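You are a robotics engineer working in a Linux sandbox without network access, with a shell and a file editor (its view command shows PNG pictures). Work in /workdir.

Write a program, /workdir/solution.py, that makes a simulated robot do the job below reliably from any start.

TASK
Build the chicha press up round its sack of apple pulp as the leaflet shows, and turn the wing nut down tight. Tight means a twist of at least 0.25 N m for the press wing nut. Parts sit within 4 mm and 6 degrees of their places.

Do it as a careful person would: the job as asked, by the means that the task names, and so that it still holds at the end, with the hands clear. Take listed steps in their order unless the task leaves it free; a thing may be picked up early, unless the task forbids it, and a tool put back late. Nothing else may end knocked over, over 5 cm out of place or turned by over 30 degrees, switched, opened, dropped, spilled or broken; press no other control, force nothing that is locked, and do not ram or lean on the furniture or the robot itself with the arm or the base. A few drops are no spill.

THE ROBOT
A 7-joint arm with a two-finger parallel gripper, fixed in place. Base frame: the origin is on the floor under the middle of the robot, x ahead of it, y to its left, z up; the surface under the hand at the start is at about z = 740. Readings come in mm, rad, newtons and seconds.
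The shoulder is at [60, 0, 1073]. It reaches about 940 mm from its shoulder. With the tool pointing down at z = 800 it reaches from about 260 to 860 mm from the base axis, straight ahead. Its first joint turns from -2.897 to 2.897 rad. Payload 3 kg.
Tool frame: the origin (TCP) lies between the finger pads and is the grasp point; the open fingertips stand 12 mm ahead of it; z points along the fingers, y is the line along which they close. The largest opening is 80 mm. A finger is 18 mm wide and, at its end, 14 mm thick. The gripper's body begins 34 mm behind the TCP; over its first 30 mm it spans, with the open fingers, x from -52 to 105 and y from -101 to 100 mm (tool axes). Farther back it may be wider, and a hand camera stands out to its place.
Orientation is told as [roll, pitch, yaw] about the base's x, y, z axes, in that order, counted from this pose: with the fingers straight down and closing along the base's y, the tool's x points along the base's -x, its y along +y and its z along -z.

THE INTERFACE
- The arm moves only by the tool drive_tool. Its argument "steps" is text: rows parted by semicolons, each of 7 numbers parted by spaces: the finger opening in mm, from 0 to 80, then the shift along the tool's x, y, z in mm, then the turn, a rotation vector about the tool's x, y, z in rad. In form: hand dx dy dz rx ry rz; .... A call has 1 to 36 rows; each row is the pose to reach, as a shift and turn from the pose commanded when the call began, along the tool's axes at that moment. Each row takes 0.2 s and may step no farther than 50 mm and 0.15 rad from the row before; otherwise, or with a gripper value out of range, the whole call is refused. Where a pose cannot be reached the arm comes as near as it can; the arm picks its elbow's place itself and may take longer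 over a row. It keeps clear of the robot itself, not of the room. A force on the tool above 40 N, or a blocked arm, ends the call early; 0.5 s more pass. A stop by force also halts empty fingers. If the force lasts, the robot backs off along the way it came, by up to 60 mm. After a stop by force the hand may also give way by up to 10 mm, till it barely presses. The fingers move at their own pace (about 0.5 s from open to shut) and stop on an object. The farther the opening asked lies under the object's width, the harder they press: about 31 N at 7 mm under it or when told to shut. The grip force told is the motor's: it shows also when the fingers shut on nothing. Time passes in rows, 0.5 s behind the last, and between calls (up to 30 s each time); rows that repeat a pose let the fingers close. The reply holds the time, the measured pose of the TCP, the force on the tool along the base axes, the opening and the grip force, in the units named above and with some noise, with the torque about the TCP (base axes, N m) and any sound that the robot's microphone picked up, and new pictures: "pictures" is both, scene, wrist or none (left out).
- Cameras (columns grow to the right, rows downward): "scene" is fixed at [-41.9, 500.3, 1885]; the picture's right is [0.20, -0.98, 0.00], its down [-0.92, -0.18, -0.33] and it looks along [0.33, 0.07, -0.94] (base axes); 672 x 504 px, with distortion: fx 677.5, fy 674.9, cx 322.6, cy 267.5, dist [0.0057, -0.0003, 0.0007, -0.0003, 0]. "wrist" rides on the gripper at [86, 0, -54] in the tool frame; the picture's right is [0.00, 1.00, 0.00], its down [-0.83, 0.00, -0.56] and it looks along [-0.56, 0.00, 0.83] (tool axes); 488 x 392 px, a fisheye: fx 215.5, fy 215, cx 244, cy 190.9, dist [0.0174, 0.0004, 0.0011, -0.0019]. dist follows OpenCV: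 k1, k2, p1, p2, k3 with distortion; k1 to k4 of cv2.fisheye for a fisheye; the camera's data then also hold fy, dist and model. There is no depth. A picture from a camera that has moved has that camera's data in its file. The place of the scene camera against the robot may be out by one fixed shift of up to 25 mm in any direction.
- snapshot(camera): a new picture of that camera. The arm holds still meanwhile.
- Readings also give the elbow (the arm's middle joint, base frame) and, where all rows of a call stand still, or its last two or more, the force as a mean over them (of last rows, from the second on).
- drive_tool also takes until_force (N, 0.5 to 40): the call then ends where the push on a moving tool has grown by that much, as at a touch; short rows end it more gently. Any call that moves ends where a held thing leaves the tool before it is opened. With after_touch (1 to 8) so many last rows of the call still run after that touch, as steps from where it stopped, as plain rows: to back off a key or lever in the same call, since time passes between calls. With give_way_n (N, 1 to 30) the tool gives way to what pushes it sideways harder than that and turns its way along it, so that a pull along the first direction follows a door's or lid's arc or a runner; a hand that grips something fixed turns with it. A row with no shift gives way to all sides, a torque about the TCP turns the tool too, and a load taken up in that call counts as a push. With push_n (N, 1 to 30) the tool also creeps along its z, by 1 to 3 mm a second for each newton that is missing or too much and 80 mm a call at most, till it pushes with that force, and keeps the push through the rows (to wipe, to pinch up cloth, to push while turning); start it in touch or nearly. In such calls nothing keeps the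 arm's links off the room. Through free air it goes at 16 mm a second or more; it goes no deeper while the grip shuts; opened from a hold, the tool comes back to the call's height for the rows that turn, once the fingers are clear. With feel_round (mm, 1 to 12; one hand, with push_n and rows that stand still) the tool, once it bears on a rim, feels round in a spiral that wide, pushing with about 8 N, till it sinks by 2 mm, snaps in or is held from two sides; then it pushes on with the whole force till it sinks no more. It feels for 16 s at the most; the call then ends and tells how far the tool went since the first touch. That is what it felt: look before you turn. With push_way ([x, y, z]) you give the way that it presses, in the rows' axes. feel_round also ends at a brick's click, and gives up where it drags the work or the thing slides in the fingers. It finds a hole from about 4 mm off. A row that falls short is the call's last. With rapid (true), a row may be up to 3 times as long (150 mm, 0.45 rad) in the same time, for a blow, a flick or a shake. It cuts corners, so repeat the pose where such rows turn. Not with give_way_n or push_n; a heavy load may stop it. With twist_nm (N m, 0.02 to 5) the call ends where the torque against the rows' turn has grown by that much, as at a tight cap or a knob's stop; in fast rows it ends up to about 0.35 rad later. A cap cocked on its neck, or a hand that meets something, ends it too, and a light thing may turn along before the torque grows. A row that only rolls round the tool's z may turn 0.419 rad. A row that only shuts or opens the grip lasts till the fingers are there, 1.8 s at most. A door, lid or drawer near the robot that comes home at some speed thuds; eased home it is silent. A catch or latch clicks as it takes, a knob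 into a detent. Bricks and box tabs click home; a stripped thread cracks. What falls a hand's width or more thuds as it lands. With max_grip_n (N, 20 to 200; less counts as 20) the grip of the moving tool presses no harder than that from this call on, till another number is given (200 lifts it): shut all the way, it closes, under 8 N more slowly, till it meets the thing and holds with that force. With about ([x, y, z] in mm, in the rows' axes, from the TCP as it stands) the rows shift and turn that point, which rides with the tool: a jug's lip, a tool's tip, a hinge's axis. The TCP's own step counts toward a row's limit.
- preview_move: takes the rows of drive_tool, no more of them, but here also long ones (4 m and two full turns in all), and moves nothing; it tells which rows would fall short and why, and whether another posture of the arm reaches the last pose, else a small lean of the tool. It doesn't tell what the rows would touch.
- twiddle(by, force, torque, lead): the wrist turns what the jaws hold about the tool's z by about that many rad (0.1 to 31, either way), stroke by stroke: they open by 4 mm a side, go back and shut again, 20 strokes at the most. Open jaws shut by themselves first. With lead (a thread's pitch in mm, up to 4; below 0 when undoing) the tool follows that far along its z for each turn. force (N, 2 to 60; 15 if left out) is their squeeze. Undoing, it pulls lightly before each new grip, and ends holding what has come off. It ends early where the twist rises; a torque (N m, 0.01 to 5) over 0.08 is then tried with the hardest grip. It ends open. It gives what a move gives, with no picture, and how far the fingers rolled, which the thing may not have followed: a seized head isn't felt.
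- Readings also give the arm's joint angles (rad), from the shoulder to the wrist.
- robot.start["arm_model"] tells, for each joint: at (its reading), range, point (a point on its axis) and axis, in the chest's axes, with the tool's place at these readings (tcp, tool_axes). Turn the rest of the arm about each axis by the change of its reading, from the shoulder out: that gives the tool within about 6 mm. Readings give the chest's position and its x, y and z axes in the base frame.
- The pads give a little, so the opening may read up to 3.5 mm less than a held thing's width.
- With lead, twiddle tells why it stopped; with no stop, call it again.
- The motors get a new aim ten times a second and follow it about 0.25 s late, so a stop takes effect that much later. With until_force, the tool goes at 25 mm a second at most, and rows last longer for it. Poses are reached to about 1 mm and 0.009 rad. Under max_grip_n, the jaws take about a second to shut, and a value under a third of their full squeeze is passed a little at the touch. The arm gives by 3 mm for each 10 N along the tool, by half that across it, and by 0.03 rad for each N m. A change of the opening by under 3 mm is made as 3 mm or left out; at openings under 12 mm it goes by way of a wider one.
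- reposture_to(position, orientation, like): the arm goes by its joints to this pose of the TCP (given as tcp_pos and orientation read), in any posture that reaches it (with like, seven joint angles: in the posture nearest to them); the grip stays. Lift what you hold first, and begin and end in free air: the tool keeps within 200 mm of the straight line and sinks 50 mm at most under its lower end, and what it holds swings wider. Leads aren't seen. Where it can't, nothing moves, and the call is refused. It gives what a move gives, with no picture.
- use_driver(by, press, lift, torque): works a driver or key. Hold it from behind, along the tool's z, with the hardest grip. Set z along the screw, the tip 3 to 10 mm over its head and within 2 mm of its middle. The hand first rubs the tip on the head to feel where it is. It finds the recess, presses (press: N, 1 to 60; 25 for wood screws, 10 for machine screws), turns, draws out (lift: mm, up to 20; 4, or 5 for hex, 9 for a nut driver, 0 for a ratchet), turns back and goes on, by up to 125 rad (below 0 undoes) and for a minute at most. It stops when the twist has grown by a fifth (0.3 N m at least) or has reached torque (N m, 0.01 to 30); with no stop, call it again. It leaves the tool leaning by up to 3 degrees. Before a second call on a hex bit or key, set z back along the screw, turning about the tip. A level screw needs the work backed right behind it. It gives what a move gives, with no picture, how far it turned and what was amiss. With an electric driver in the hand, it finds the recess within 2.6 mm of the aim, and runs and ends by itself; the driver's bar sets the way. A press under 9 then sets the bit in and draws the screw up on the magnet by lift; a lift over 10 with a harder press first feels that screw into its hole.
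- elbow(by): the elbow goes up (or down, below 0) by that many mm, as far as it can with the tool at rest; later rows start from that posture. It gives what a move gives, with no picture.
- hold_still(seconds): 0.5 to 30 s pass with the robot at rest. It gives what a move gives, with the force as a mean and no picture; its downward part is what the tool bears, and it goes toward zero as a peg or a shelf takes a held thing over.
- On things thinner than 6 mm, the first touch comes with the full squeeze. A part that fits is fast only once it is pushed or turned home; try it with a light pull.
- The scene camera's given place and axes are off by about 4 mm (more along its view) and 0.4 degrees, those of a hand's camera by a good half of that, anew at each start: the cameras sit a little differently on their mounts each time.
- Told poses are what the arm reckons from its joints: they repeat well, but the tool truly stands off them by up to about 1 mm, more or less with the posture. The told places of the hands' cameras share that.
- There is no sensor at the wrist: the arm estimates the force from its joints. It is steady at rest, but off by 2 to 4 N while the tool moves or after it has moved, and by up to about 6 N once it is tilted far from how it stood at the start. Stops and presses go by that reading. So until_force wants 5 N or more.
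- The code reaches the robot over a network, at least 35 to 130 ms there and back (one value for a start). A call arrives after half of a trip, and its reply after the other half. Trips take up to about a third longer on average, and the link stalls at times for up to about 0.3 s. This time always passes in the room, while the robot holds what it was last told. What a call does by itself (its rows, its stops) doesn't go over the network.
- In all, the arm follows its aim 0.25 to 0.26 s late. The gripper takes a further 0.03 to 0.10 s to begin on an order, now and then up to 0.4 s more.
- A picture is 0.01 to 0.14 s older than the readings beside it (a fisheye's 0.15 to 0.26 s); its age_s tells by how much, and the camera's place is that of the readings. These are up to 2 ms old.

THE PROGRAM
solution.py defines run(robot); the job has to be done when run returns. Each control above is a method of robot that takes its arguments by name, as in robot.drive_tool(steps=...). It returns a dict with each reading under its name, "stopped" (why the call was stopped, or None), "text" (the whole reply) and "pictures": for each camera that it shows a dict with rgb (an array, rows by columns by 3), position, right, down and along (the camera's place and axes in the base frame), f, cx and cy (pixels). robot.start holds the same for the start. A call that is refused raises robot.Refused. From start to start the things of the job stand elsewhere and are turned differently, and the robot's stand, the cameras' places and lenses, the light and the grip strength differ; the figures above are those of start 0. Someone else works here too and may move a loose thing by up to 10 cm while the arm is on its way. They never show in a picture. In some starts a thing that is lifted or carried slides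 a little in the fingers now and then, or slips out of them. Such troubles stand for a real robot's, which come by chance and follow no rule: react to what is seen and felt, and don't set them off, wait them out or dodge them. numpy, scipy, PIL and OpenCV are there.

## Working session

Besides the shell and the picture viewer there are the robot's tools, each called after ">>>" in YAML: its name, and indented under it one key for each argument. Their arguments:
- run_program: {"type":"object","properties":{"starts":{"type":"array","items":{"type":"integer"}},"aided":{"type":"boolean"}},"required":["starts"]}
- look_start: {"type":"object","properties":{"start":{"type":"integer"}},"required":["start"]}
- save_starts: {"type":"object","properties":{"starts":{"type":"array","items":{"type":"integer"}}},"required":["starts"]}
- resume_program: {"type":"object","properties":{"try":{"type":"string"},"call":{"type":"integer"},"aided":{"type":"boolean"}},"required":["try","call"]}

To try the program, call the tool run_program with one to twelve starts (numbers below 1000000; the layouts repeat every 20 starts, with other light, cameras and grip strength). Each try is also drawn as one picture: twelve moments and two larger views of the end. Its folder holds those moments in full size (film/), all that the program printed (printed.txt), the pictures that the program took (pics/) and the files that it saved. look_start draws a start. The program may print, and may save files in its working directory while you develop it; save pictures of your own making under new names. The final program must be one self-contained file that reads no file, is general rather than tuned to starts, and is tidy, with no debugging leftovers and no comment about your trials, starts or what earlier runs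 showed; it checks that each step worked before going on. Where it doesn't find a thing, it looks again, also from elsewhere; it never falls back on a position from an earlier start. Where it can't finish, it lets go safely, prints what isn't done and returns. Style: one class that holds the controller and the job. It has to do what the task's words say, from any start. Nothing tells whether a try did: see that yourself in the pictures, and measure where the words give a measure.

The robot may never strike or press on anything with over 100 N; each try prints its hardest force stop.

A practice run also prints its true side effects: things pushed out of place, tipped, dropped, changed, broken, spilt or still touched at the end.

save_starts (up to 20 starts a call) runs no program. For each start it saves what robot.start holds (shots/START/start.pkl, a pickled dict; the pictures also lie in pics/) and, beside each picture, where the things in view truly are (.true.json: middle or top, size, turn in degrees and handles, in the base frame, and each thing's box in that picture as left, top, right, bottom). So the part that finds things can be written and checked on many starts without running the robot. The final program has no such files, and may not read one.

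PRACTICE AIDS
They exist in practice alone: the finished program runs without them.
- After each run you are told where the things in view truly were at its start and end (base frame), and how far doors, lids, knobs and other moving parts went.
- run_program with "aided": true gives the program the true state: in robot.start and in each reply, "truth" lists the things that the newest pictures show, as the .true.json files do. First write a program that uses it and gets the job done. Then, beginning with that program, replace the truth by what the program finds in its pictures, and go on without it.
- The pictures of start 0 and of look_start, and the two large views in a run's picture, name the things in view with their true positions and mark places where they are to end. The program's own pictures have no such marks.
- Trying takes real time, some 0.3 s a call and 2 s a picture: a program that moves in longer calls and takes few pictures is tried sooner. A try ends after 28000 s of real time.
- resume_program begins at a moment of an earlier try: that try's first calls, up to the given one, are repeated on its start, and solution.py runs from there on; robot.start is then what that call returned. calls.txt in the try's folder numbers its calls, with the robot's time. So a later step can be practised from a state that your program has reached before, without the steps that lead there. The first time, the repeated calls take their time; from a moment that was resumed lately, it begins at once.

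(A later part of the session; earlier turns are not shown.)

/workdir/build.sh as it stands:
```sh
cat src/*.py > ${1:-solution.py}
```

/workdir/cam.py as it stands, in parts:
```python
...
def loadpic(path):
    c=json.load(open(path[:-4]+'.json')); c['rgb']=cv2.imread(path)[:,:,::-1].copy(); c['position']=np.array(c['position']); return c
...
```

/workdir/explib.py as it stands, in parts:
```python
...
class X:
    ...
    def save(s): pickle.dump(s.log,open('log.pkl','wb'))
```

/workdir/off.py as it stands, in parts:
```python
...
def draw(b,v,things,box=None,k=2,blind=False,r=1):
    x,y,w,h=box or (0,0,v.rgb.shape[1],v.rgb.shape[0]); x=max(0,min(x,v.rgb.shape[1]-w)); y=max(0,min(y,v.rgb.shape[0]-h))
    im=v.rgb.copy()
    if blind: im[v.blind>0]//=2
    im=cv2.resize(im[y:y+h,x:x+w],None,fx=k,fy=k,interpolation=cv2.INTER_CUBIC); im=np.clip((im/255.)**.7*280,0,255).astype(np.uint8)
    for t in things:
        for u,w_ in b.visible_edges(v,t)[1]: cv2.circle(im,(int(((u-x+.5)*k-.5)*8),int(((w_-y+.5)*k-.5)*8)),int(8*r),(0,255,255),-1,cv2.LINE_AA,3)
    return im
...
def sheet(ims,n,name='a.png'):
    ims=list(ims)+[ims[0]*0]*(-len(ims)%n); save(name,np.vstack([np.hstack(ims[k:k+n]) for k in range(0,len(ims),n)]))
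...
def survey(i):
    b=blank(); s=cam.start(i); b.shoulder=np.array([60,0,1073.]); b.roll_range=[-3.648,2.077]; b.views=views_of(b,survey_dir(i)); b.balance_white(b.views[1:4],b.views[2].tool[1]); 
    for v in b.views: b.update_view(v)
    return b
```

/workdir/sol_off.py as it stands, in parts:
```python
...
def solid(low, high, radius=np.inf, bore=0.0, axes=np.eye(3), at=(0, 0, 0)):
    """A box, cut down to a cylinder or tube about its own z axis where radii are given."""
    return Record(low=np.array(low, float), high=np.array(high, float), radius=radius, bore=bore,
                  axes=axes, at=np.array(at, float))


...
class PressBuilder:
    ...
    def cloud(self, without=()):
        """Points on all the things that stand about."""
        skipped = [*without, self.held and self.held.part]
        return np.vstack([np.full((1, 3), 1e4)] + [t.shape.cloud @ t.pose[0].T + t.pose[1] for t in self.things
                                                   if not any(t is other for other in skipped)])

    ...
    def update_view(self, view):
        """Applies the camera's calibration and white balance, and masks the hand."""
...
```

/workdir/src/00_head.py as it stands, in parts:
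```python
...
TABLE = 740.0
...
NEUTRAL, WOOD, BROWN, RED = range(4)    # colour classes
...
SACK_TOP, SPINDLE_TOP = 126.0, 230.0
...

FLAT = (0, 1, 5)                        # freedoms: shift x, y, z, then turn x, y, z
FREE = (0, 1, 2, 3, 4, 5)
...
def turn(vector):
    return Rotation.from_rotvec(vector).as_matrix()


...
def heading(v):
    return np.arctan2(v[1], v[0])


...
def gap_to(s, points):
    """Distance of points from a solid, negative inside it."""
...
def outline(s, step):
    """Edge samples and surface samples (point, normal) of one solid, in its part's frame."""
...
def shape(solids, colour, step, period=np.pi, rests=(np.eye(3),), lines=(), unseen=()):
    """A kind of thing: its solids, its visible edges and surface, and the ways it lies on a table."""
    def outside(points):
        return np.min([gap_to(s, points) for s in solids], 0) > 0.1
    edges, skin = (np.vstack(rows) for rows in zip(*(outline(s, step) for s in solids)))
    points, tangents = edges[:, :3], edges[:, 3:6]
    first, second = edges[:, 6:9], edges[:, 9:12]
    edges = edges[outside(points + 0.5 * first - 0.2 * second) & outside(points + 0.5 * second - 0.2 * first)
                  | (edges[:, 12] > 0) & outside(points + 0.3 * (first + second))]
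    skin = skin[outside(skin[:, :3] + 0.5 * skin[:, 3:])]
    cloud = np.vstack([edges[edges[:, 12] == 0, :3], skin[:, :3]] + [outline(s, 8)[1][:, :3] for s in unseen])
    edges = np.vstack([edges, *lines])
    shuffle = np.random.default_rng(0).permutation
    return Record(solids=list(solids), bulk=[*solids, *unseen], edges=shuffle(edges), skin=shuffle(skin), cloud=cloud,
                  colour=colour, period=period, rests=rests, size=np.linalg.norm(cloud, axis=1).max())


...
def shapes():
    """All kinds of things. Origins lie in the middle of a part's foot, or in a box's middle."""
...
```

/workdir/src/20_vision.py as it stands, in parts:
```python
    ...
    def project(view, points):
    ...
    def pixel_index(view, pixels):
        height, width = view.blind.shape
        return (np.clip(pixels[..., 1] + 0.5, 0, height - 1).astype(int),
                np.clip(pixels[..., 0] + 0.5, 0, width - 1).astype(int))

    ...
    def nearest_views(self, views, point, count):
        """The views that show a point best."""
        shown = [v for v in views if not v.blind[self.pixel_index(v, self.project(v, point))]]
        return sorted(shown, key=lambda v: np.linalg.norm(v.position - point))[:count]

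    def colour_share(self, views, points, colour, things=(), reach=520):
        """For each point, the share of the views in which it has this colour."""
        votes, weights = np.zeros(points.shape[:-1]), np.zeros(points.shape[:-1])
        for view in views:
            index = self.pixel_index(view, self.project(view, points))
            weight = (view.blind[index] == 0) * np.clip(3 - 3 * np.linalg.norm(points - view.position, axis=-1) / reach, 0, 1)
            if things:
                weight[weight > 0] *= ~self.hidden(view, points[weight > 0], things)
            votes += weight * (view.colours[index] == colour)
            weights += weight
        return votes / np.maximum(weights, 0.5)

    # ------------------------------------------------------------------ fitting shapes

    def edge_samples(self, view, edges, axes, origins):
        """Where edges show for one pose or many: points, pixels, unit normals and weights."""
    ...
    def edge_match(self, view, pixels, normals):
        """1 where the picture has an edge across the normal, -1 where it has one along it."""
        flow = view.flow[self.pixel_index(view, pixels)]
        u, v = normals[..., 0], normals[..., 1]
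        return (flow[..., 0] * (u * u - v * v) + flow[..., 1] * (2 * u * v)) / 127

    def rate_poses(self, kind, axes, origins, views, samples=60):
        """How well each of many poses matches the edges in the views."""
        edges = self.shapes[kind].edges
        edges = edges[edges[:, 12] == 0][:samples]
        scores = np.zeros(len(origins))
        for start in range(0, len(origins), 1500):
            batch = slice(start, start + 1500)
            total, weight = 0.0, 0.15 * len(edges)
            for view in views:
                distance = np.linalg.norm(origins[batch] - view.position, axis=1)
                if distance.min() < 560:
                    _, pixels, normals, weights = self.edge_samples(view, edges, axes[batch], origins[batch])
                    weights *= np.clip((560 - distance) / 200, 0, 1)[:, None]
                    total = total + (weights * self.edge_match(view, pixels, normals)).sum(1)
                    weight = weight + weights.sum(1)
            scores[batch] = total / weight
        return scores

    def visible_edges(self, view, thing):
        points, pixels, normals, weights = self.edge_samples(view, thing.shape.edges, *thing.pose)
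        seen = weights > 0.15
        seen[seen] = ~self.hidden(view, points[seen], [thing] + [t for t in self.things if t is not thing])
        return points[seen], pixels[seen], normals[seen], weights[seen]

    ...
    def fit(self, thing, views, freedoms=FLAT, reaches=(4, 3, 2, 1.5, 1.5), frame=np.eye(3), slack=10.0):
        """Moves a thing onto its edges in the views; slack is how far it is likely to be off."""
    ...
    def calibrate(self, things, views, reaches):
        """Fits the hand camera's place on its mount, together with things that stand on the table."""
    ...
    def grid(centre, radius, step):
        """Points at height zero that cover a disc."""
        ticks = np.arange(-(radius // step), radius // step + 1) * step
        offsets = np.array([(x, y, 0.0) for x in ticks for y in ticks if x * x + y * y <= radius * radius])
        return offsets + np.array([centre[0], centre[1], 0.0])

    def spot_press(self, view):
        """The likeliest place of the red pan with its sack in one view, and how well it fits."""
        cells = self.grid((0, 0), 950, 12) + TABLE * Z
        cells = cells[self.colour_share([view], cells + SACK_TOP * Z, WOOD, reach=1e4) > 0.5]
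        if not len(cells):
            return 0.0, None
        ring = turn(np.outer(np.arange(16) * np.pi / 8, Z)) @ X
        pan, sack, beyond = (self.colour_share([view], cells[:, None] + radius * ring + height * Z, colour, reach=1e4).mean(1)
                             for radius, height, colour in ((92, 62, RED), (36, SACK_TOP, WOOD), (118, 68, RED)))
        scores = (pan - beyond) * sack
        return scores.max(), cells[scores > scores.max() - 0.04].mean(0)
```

View /workdir/v/a.png

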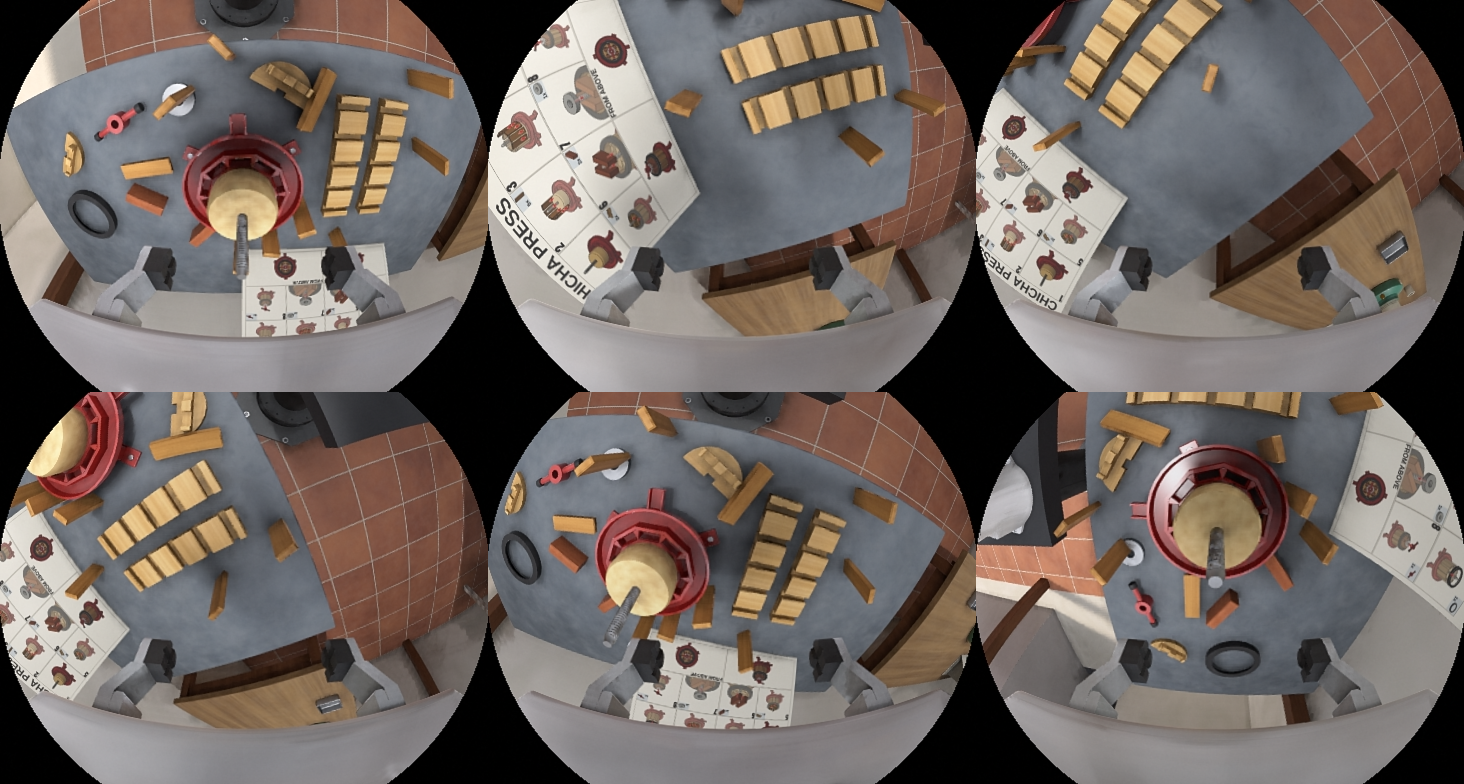

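```bash
cd /workdir && python - <<'E'
p='/workdir/src/20_vision.py'; s=open(p).read()
a=s.index('    def rate_poses'); b=s.index('    def visible_edges')
s=s[:a]+'''    def rate_poses(self, kind, axes, origins, views, samples):
        """How well each of many poses matches the edges in the views."""
        edges = self.shapes[kind].edges
        edges = edges[edges[:, 12] == 0][:samples].astype(np.float32)
        reach = 480 + self.shapes[kind].size
        totals, weights = np.zeros(len(origins)), np.full(len(origins), 0.4 * len(edges))
        for view in views:
            nearness = np.clip((reach - np.linalg.norm(origins - view.position, axis=1)) / 120, 0, 1)
            near = np.flatnonzero(nearness * (view.blind[self.pixel_index(view, self.project(view, origins))] == 0))
            for batch in np.array_split(near, 1 + len(near) * len(edges) // 30000):
                _, pixels, normals, shown = self.edge_samples(view, edges, axes[batch], origins[batch])
                totals[batch] += nearness[batch] * (shown * self.edge_match(view, pixels, normals)).sum(1)
                weights[batch] += nearness[batch] * shown.sum(1)
        return totals / weights

'''+s[b:]
a=s.index('    def colour_share'); b=s.index('    # ------------------------------------------------------------------ fitting')
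s=s[:a]+'''    def colour_share(self, views, points, colour, masks=None):
        """For each point, the share of the views in which it has this colour, leaving out masked pixels."""
        votes, weights = np.zeros(points.shape[:-1]), np.zeros(points.shape[:-1])
        for view, mask in zip(views, masks or [v.blind for v in views]):
            index = self.pixel_index(view, self.project(view, points))
            weight = (mask[index] == 0) * np.clip(2.5 - np.linalg.norm(points - view.position, axis=-1) / 260, 0.02, 1)
            votes += weight * (view.colours[index] == colour)
            weights += weight
        return votes / np.maximum(weights, 0.7 if len(views) > 1 else 0.01)

    def explained(self, view):
        """A mask of the pixels that show the hand or things that are known."""
        mask = view.blind.copy()
        for thing in self.things:
            for hull in thing.shape.hulls:
                pixels = self.project(view, hull @ thing.pose[0].T + thing.pose[1])
                if np.linalg.norm(pixels - view.centre, axis=1).max() < 330:
                    cv2.fillConvexPoly(mask, cv2.convexHull(np.rint(pixels).astype(np.int32)), 1)
        return cv2.dilate(mask, np.ones((3, 3), np.uint8))

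'''+s[b:]
a=s.index('    def spot_press')
s=s[:a]
open(p,'w').write(s)

p='/workdir/src/00_head.py'; s=open(p).read()
s=s.replace('''    return Record(solids=list(solids), bulk''','''    hulls = [outline(s, 12)[0][:, :3] for s in solids if not s.bore or s.radius < 30]
    return Record(hulls=hulls, solids=list(solids), bulk''')
open(p,'w').write(s)
E
cat > src/30_search.py <<'E'
    # ------------------------------------------------------------------ finding things

    def spot_press(self, views, cells):
        """The likeliest of these places for the red pan with its sack, and how well it fits."""
        cells = cells[self.colour_share(views, cells + SACK_TOP * Z, WOOD) > 0.3]
        if not len(cells):
            return 0.0, None
        ring = turn(np.outer(np.arange(16) * np.pi / 8, Z)) @ X
        pan, sack, beyond = (self.colour_share(views, cells[:, None] + radius * ring + height * Z, colour).mean(1)
                             for radius, height, colour in ((92, 62, RED), (36, SACK_TOP, WOOD), (118, 68, RED)))
        scores = (pan - beyond) * sack
        return scores.max(), cells[scores > scores.max() - 0.03].mean(0)

    def find_press(self, views, guess):
        score, origin = self.spot_press(views, self.grid(guess, 200, 6) + TABLE * Z)
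        if score < 0.25:
            return None
        views = self.nearest_views(views, origin + SACK_TOP * Z, 8)
        press = self.thing('press', (np.eye(3), origin))
        spins = turn(np.outer(np.radians(np.arange(0, 360, 1.5)), Z))
        feet = np.array([turn(a * Z) @ (r, y, h) for a, h in zip(np.radians([60, 180, 300, 0]), (6, 6, 6, 48))
                         for r in (112, 120) for y in (-8, 8)])
        for reaches in ((6, 4, 3), (3, 2, 1.5)):
            self.fit(press, views, FLAT[:2], reaches)
            scores = self.rate_poses('press', spins, np.tile(press.pose[1], (len(spins), 1)), views, 600)
            scores += 0.3 * self.colour_share(views, feet @ spins.transpose(0, 2, 1) + press.pose[1], RED).mean(1)
            press.pose = spins[scores.argmax()], press.pose[1]
        self.fit(press, views, FLAT, (2, 1.5))
        return press if self.match(press, views).edges > 0.3 else None

    def loose_colour(self, views, colour, centre, radius, heights, step=5):
        """Points above the table that show a colour which no known thing accounts for."""
        cells = self.grid(centre, radius, step) + TABLE * Z
        masks = [self.explained(v) for v in views]
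        found = []
        for height in heights:
            points = cells + height * Z
            points = points[self.colour_share(views, points, colour, masks) > 0.65]
            if colour == BROWN:
                points = points[self.colour_share(views, points + (110 - height) * Z, BROWN) < 0.6]
            found.append(points)
        return np.vstack(found)

    def colour_rating(self, kind, axes, origins, views):
        skin = self.shapes[kind].skin[:12]
        points = (skin[:, :3] - 2.5 * skin[:, 3:]) @ axes.transpose(0, 2, 1) + origins[:, None]
        return self.colour_share(views, points, self.shapes[kind].colour).mean(1)

    def resting_poses(self, kind, rest, views, centre, radius):
        """Many poses in which a thing might rest on the table in this way."""
        form = self.shapes[kind]
        heights = form.cloud @ rest[2]
        spins = turn(np.outer(np.arange(0, form.period if rest[2, 2] > 0.5 else 2 * np.pi, 9 / form.span), Z)) @ rest
        if form.colour in (None, NEUTRAL):
            cells = self.grid(centre, radius, 4 + form.span // 25) + TABLE * Z
            for known in self.things:
                cells = cells[np.linalg.norm(cells[:, :2] - known.pose[1][:2], axis=1) > 110 * (known.kind == 'press')]
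        else:
            cells = self.loose_colour(views, form.colour, centre, radius, [form.middle @ rest[2] - heights.min()])
        origins = (cells[:, None] - spins @ form.middle).reshape(-1, 3)
        origins[:, 2] = TABLE - heights.min()
        return np.tile(spins, (len(cells), 1, 1)), origins

    def strewn_poses(self, kind, views, centre, radius):
        """Many poses of any turn about the places that show a thing's colour."""
        form = self.shapes[kind]
        cells = self.loose_colour(views, form.colour, centre, radius, np.arange(6, 100, 9))
        if not len(cells):
            return np.zeros((0, 3, 3)), cells
        axes = Rotation.from_quat(self.random.normal(size=(60000, 4))).as_matrix()
        anchors = form.skin[self.random.integers(len(form.skin), size=len(axes))]
        origins = self.random.choice(cells, len(axes)) - np.einsum('nij,nj->ni', axes, anchors[:, :3] - 4 * anchors[:, 3:])
        above = (axes[:, 2] @ form.skin[:60, :3].T).min(1) + origins[:, 2] > TABLE - 4
        return axes[above], origins[above]

    def improve(self, kind, axes, origins, views, freedoms, count):
        """Breeds the best of many poses; gives the best distinct ones."""
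        form = self.shapes[kind]
        coloured = form.colour not in (None, NEUTRAL)

        def rate(samples):
            scores = self.rate_poses(kind, axes, origins, views, samples)
            return scores + 0.5 * self.colour_rating(kind, axes, origins, views) if coloured else scores

        def distinct(scores, number):
            marks = np.hstack([origins + axes @ form.middle, abs(axes[:, :, form.long_axis]) * 0.6 * form.span])
            chosen, scores = [], scores.copy()
            while len(chosen) < number and np.isfinite(scores.max()):
                chosen.append(scores.argmax())
                scores[np.linalg.norm(marks - marks[chosen[-1]], axis=1) < 12] = -np.inf
            return chosen

        first = self.colour_rating(kind, axes, origins, views) if coloured else rate(14)
        best = np.argsort(-first)[:2500]
        axes, origins = axes[best], origins[best]
        scores = rate(36)
        mask = np.isin(np.arange(6), freedoms) * np.repeat([1, 1.5 / form.span], 3)
        for spread, number in zip((4, 3, 2.5, 2, 1.5) if len(freedoms) > 3 else (2.5, 1.5), (50, 35, 25, 20, 15)):
            best = distinct(scores, number // (1 + (len(freedoms) <= 3)) + 2 * count)
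            noise = self.random.normal(size=(len(best), 24, 6)) * mask * spread
            noise[:, 0] = 0
            roll = axes[best][:, None, :, form.long_axis] * self.random.normal(size=(len(best), 24, 1)) * 0.1 * spread
            noise[:, 1:, 3:] += roll[:, 1:] * (len(freedoms) > 3)
            axes = turn(noise[..., 3:].reshape(-1, 3)) @ np.repeat(axes[best], 24, 0)
            origins = (origins[best][:, None] + noise[..., :3]).reshape(-1, 3)
            scores = rate(60)
        return [(axes[k], origins[k]) for k in distinct(scores, 2 * count + 3)]

    def overlaps(self, thing):
        """Whether a thing would lie inside another or in the table."""
        points = thing.shape.skin[:200, :3] @ thing.pose[0].T + thing.pose[1]
        inside = points[:, 2] < TABLE - 4
        for other in self.things:
            if other is not thing and np.linalg.norm(other.pose[1] - thing.pose[1]) < other.shape.size + thing.shape.size:
                local = (points - other.pose[1]) @ other.pose[0]
                inside |= np.min([gap_to(s, local) for s in other.shape.solids], 0) < (1 if other.kind == thing.kind else -2)
        return inside.mean() > 0.12

    def rating(self, thing, views):
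        """How sure it is that a thing is where it is thought to be: above 0.4 where it is."""
        match = self.match(thing, views)
        return match.edges * (min(1, match.colour / 0.7) if thing.shape.colour is not None else 1)

    def search(self, kind, count, views, centre, radius, rest):
        """Adds up to so many things of a kind that rest in this way, or lie anyhow where rest is None."""
        freedoms = FREE if rest is None else FLAT
        axes, origins = (self.strewn_poses(kind, views, centre, radius) if rest is None else
                         self.resting_poses(kind, rest, views, centre, radius))
        rated = []
        for pose in self.improve(kind, axes, origins, views, freedoms, count) if len(axes) else ():
            thing = self.thing(kind, pose)
            near = self.nearest_views(views, self.middle(thing), 6)
            if near and not self.overlaps(thing):
                self.fit(thing, near, freedoms, (3, 2, 1.5))
                if self.rating(thing, near) > 0.25:
                    self.fit(thing, near, FREE, (3, 2, 1.5), slack=4)
                    self.lay_down(thing, near)
                    rated.append((self.rating(thing, near), len(rated), thing))
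        for rating, _, thing in sorted(rated, reverse=True):
            if count > 0 and rating > SURE and not self.overlaps(thing):
                thing.score = rating
                self.things.append(thing)
                count -= 1

    def lay_down(self, thing, views):
        """Sets a thing flat on the table where it nearly is so."""
        axes, origin = thing.pose
        up = np.round(axes[2]) * (abs(axes[2]) > np.cos(0.07))
        bottom = (thing.shape.cloud @ up).min()
        if up.any() and abs(origin[2] + bottom - TABLE) < 3:
            thing.pose = turn(np.cross(axes @ up, Z)) @ axes, np.r_[origin[:2], TABLE - bottom]
            self.fit(thing, views, FLAT, (2, 1.5), slack=3)

    @staticmethod
    def middle(thing):
        return thing.pose[0] @ thing.shape.middle + thing.pose[1]

    def missing(self, kind):
        return STOCK[kind] - sum(t.kind == kind for t in self.things)

    def search_all(self, views, centre, radius, thorough=True):
        """Looks for whatever is missing: upright first, then in other rests, then lying anyhow."""
        for stage in range(3 if thorough else 1):
            for kind in STOCK:
                rests = [self.shapes[kind].rests[:1], self.shapes[kind].rests[1:],
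                         [None] * 3 * (self.shapes[kind].colour not in (None, NEUTRAL))][stage]
                for rest in rests:
                    if self.missing(kind):
                        self.search(kind, self.missing(kind), views, centre, radius, rest)

E
python - <<'E'
p='/workdir/src/00_head.py'; s=open(p).read()
s=s.replace('''FLAT = (0''','''STOCK = dict(rack=2, stave=10, block=2, plate=2, nut=1, hoop=1, washer=1)
SURE = 0.4                              # the rating from which a thing counts as seen
FLAT = (0''',1)
s=s.replace('''colour=colour, period=period,''','''middle=(cloud.min(0) + cloud.max(0)) / 2, span=np.ptp(cloud, axis=0).max() / 2, long_axis=np.ptp(cloud, axis=0).argmax(),
                  colour=colour, period=period or 1e-3,''',1)
open(p,'w').write(s)
E
cat > t5.py <<'E'
from off import *
i=int(sys.argv[1]); b=survey(i); V=b.views; t=time.time()
P=b.find_press(V,V[2].tool[1]); print('press',P.pose[1],np.degrees(heading(P.pose[0][:,0])),b.match(P,V),time.time()-t); b.things.append(P)
b.calibrate([P],V,(3,2,1.5)); print(b.mount[:3],P.pose[1])
for k in S.STOCK:
    t=time.time(); b.search(k,S.STOCK[k],V,P.pose[1],620,np.eye(3)); print(k,round(time.time()-t,1),[(b.middle(x).round().tolist(),round(x.score,2)) for x in b.things if x.kind==k])
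pickle.dump((b.mount,[(x.kind,x.pose) for x in b.things]),open(f'v/s{i}.pkl','wb'))
sheet([draw(b,V[k],b.things,(0,0,488,330),2,r=1) for k in (0,3,6,13)],2)
E
python t5.py 13
```

```text
press [527.65 -30.33 740.  ] 178.6931423803023 namespace(edges=np.float64(0.6354492028625314), colour=np.float64(0.5057742471643819), amount=np.float64(2171.378205792143)) 0.682981014251709
[-1.19 -0.31 -5.21] [530.13 -30.   740.  ]
rack 4.5 [([501.0, 171.0, 752.0], np.float64(0.8)), ([501.0, 262.0, 752.0], np.float64(0.77))]
stave 2.5 [([460.0, 350.0, 798.0], np.float64(0.81)), ([319.0, 301.0, 798.0], np.float64(0.77)), ([694.0, -44.0, 798.0], np.float64(0.77)), ([702.0, 191.0, 798.0], np.float64(0.77)), ([299.0, -41.0, 798.0], np.float64(0.74)), ([588.0, 79.0, 798.0], np.float64(0.72)), ([361.0, -112.0, 798.0], np.float64(0.54))]
block 1.2 [([562.0, -237.0, 762.0], np.float64(0.82))]
plate 2.2 [([350.0, 53.0, 755.0], np.float64(0.62)), ([449.0, -411.0, 755.0], np.float64(0.61))]
nut 1.3 [([391.0, -253.0, 754.0], np.float64(0.64))]
hoop 1.2 [([618.0, -440.0, 750.0], np.float64(0.87))]
washer 1.2 [([370.0, -129.0, 746.0], np.float64(0.83))]
```

View /workdir/v/a.png

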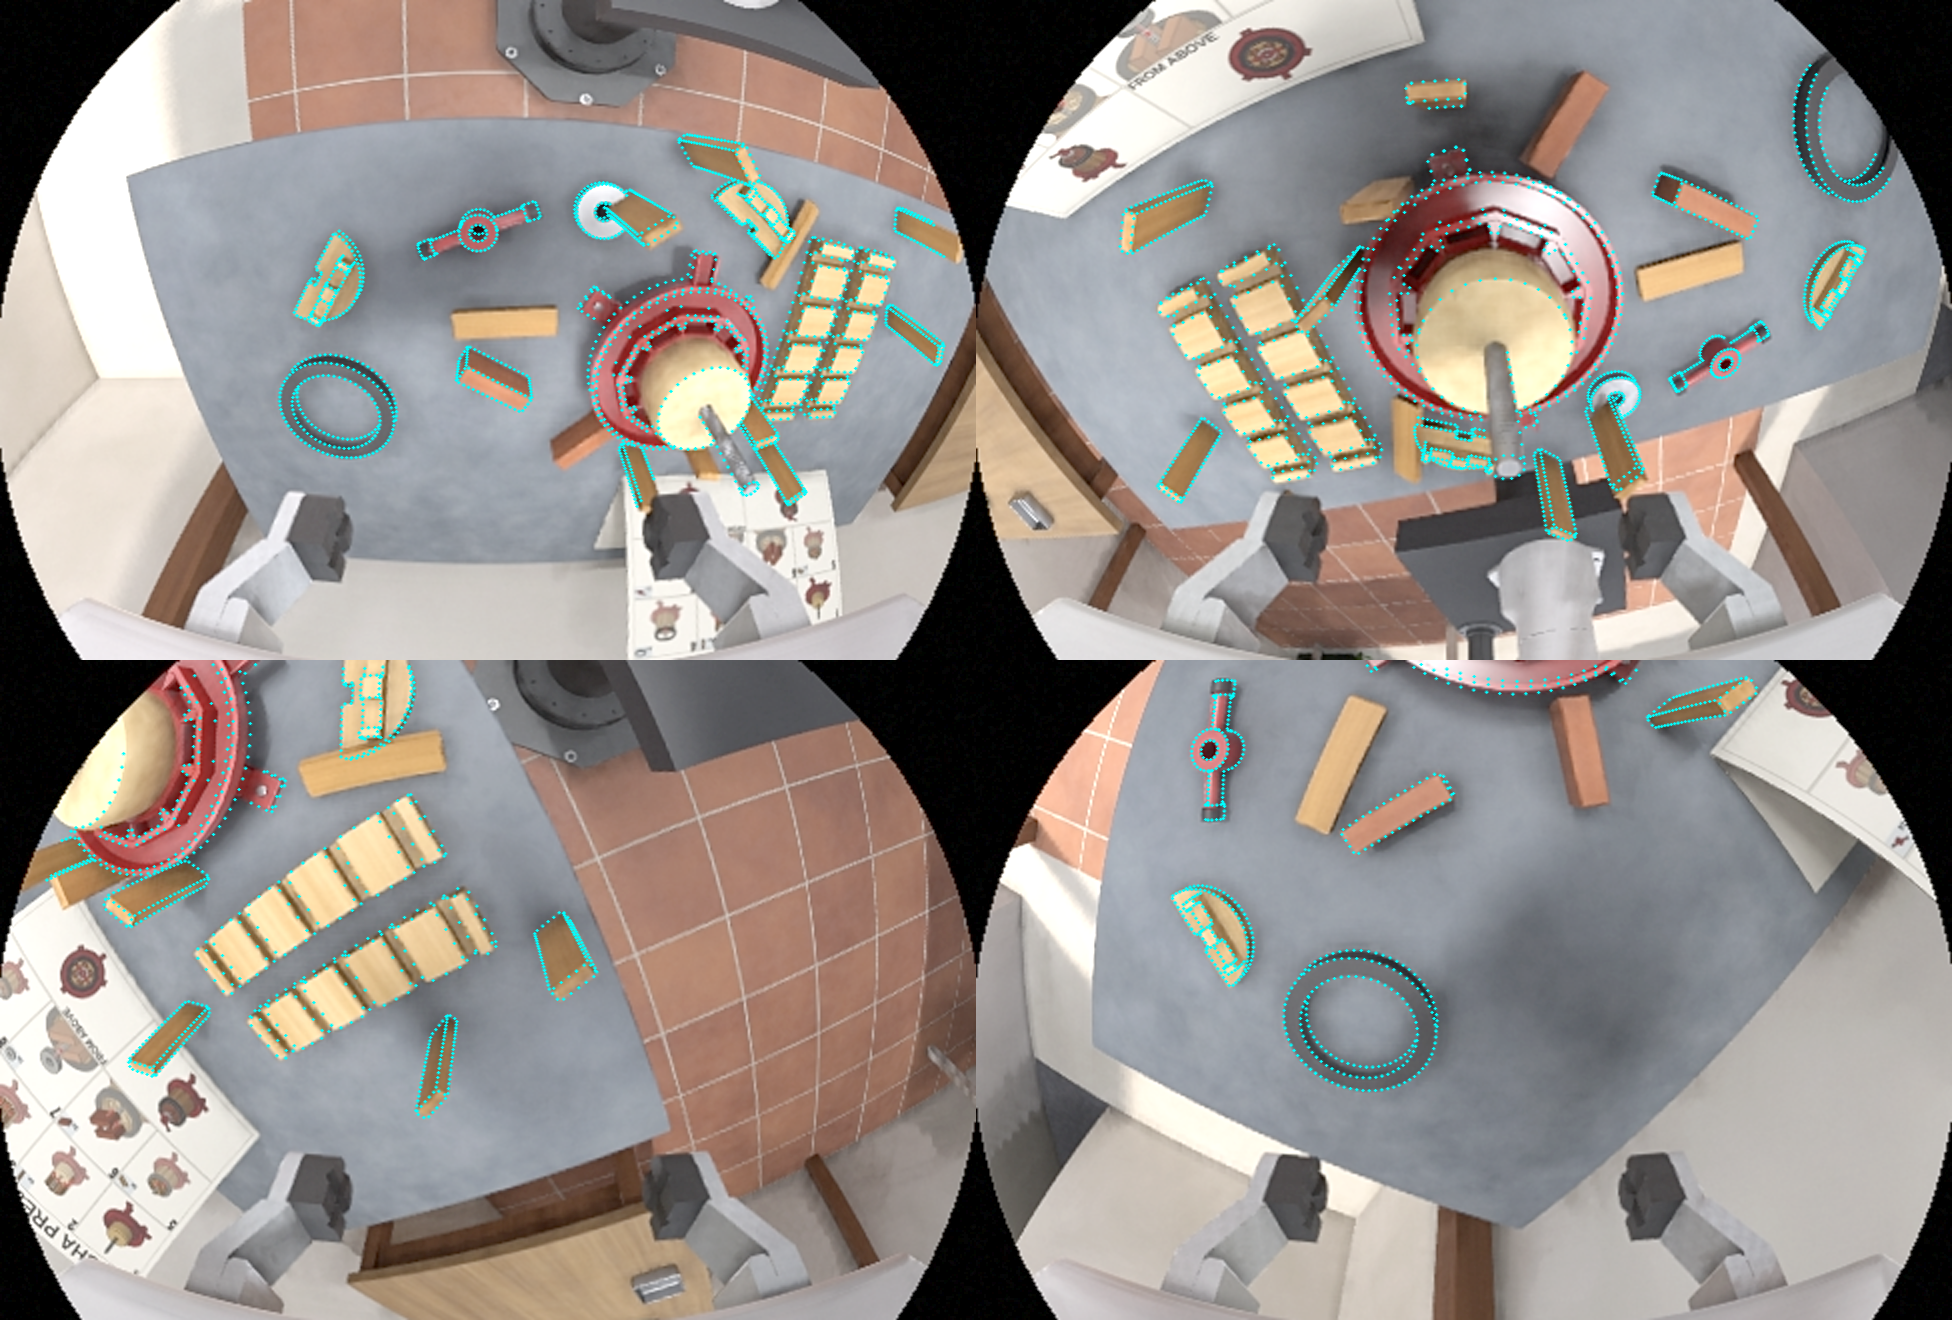

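```bash
cd /workdir && cat > t6.py <<'E'
from off import *
from scipy.optimize import least_squares
b=survey(13); b.mount,T=pickle.load(open('v/s13.pkl','rb')); V=b.views
for v in V: b.update_view(v)
b.things=[b.thing(k,p) for k,p in T]
def mk(w,h,lean):
    L=turn(-lean*Y); return shape([solid((-1,-w/2,0),(0,w/2,h),axes=L)],None,10,2*np.pi)
best=None
for w in (410,420,430):
  for h in (290,297,305):
    b.shapes['leaflet']=mk(w,h,np.radians(28)); L=b.thing('leaflet',(turn(np.radians(178)*Z),np.array([750,172,740.])))
    b.fit(L,V,FREE,(10,8,6,4,3,2,1.5),slack=20); m=b.match(L,V); print(w,h,L.pose[1],np.degrees(Rotation.from_matrix(L.pose[0]).as_euler('xyz')),round(m.edges,3))
    if best is None or m.edges>best[0]: best=(m.edges,L)
L=best[1]; R=L.pose[0]@turn(-np.radians(28)*Y)
cs=[cam.loadpic(f) for f in sorted(glob.glob('/workdir/runs/011_start13/pics/*wrist.png'))[1:]]
u,w=np.meshgrid(np.arange(-230,230,.7),np.arange(320,-20,-.7)); P=L.pose[1]+u[...,None]*R[:,1]+w[...,None]*R[:,2]
ims=[cv2.remap(V[k].rgb,b.project(V[k],P).astype(np.float32),None,cv2.INTER_CUBIC) for k in (3,12)]
save('a.png',np.hstack(ims+[draw(b,V[3],[L],(0,0,300,389),1.25)[:486],draw(b,V[12],[L],(188,0,300,389),1.25)[:486]]))
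E
python t6.py
```

```text
410 290 [757.98 161.86 747.63] [ -1.12  -0.69 177.19] 0.828
410 297 [757.8  161.66 747.86] [ -1.07  -0.71 177.2 ] 0.856
410 305 [758.14 161.81 747.39] [ -1.06  -0.73 177.14] 0.837
420 290 [759.86 165.61 746.03] [ -0.08  -1.74 176.2 ] 0.831
420 297 [759.88 165.61 745.91] [ -0.07  -1.77 176.2 ] 0.881
420 305 [759.89 165.64 745.92] [ -0.09  -1.76 176.2 ] 0.872
430 290 [761.29 169.21 744.49] [  0.91  -2.88 175.38] 0.795
430 297 [761.26 169.27 744.6 ] [  0.85  -2.79 175.41] 0.831
430 305 [761.27 169.24 744.45] [  0.93  -3.   175.38] 0.855
```

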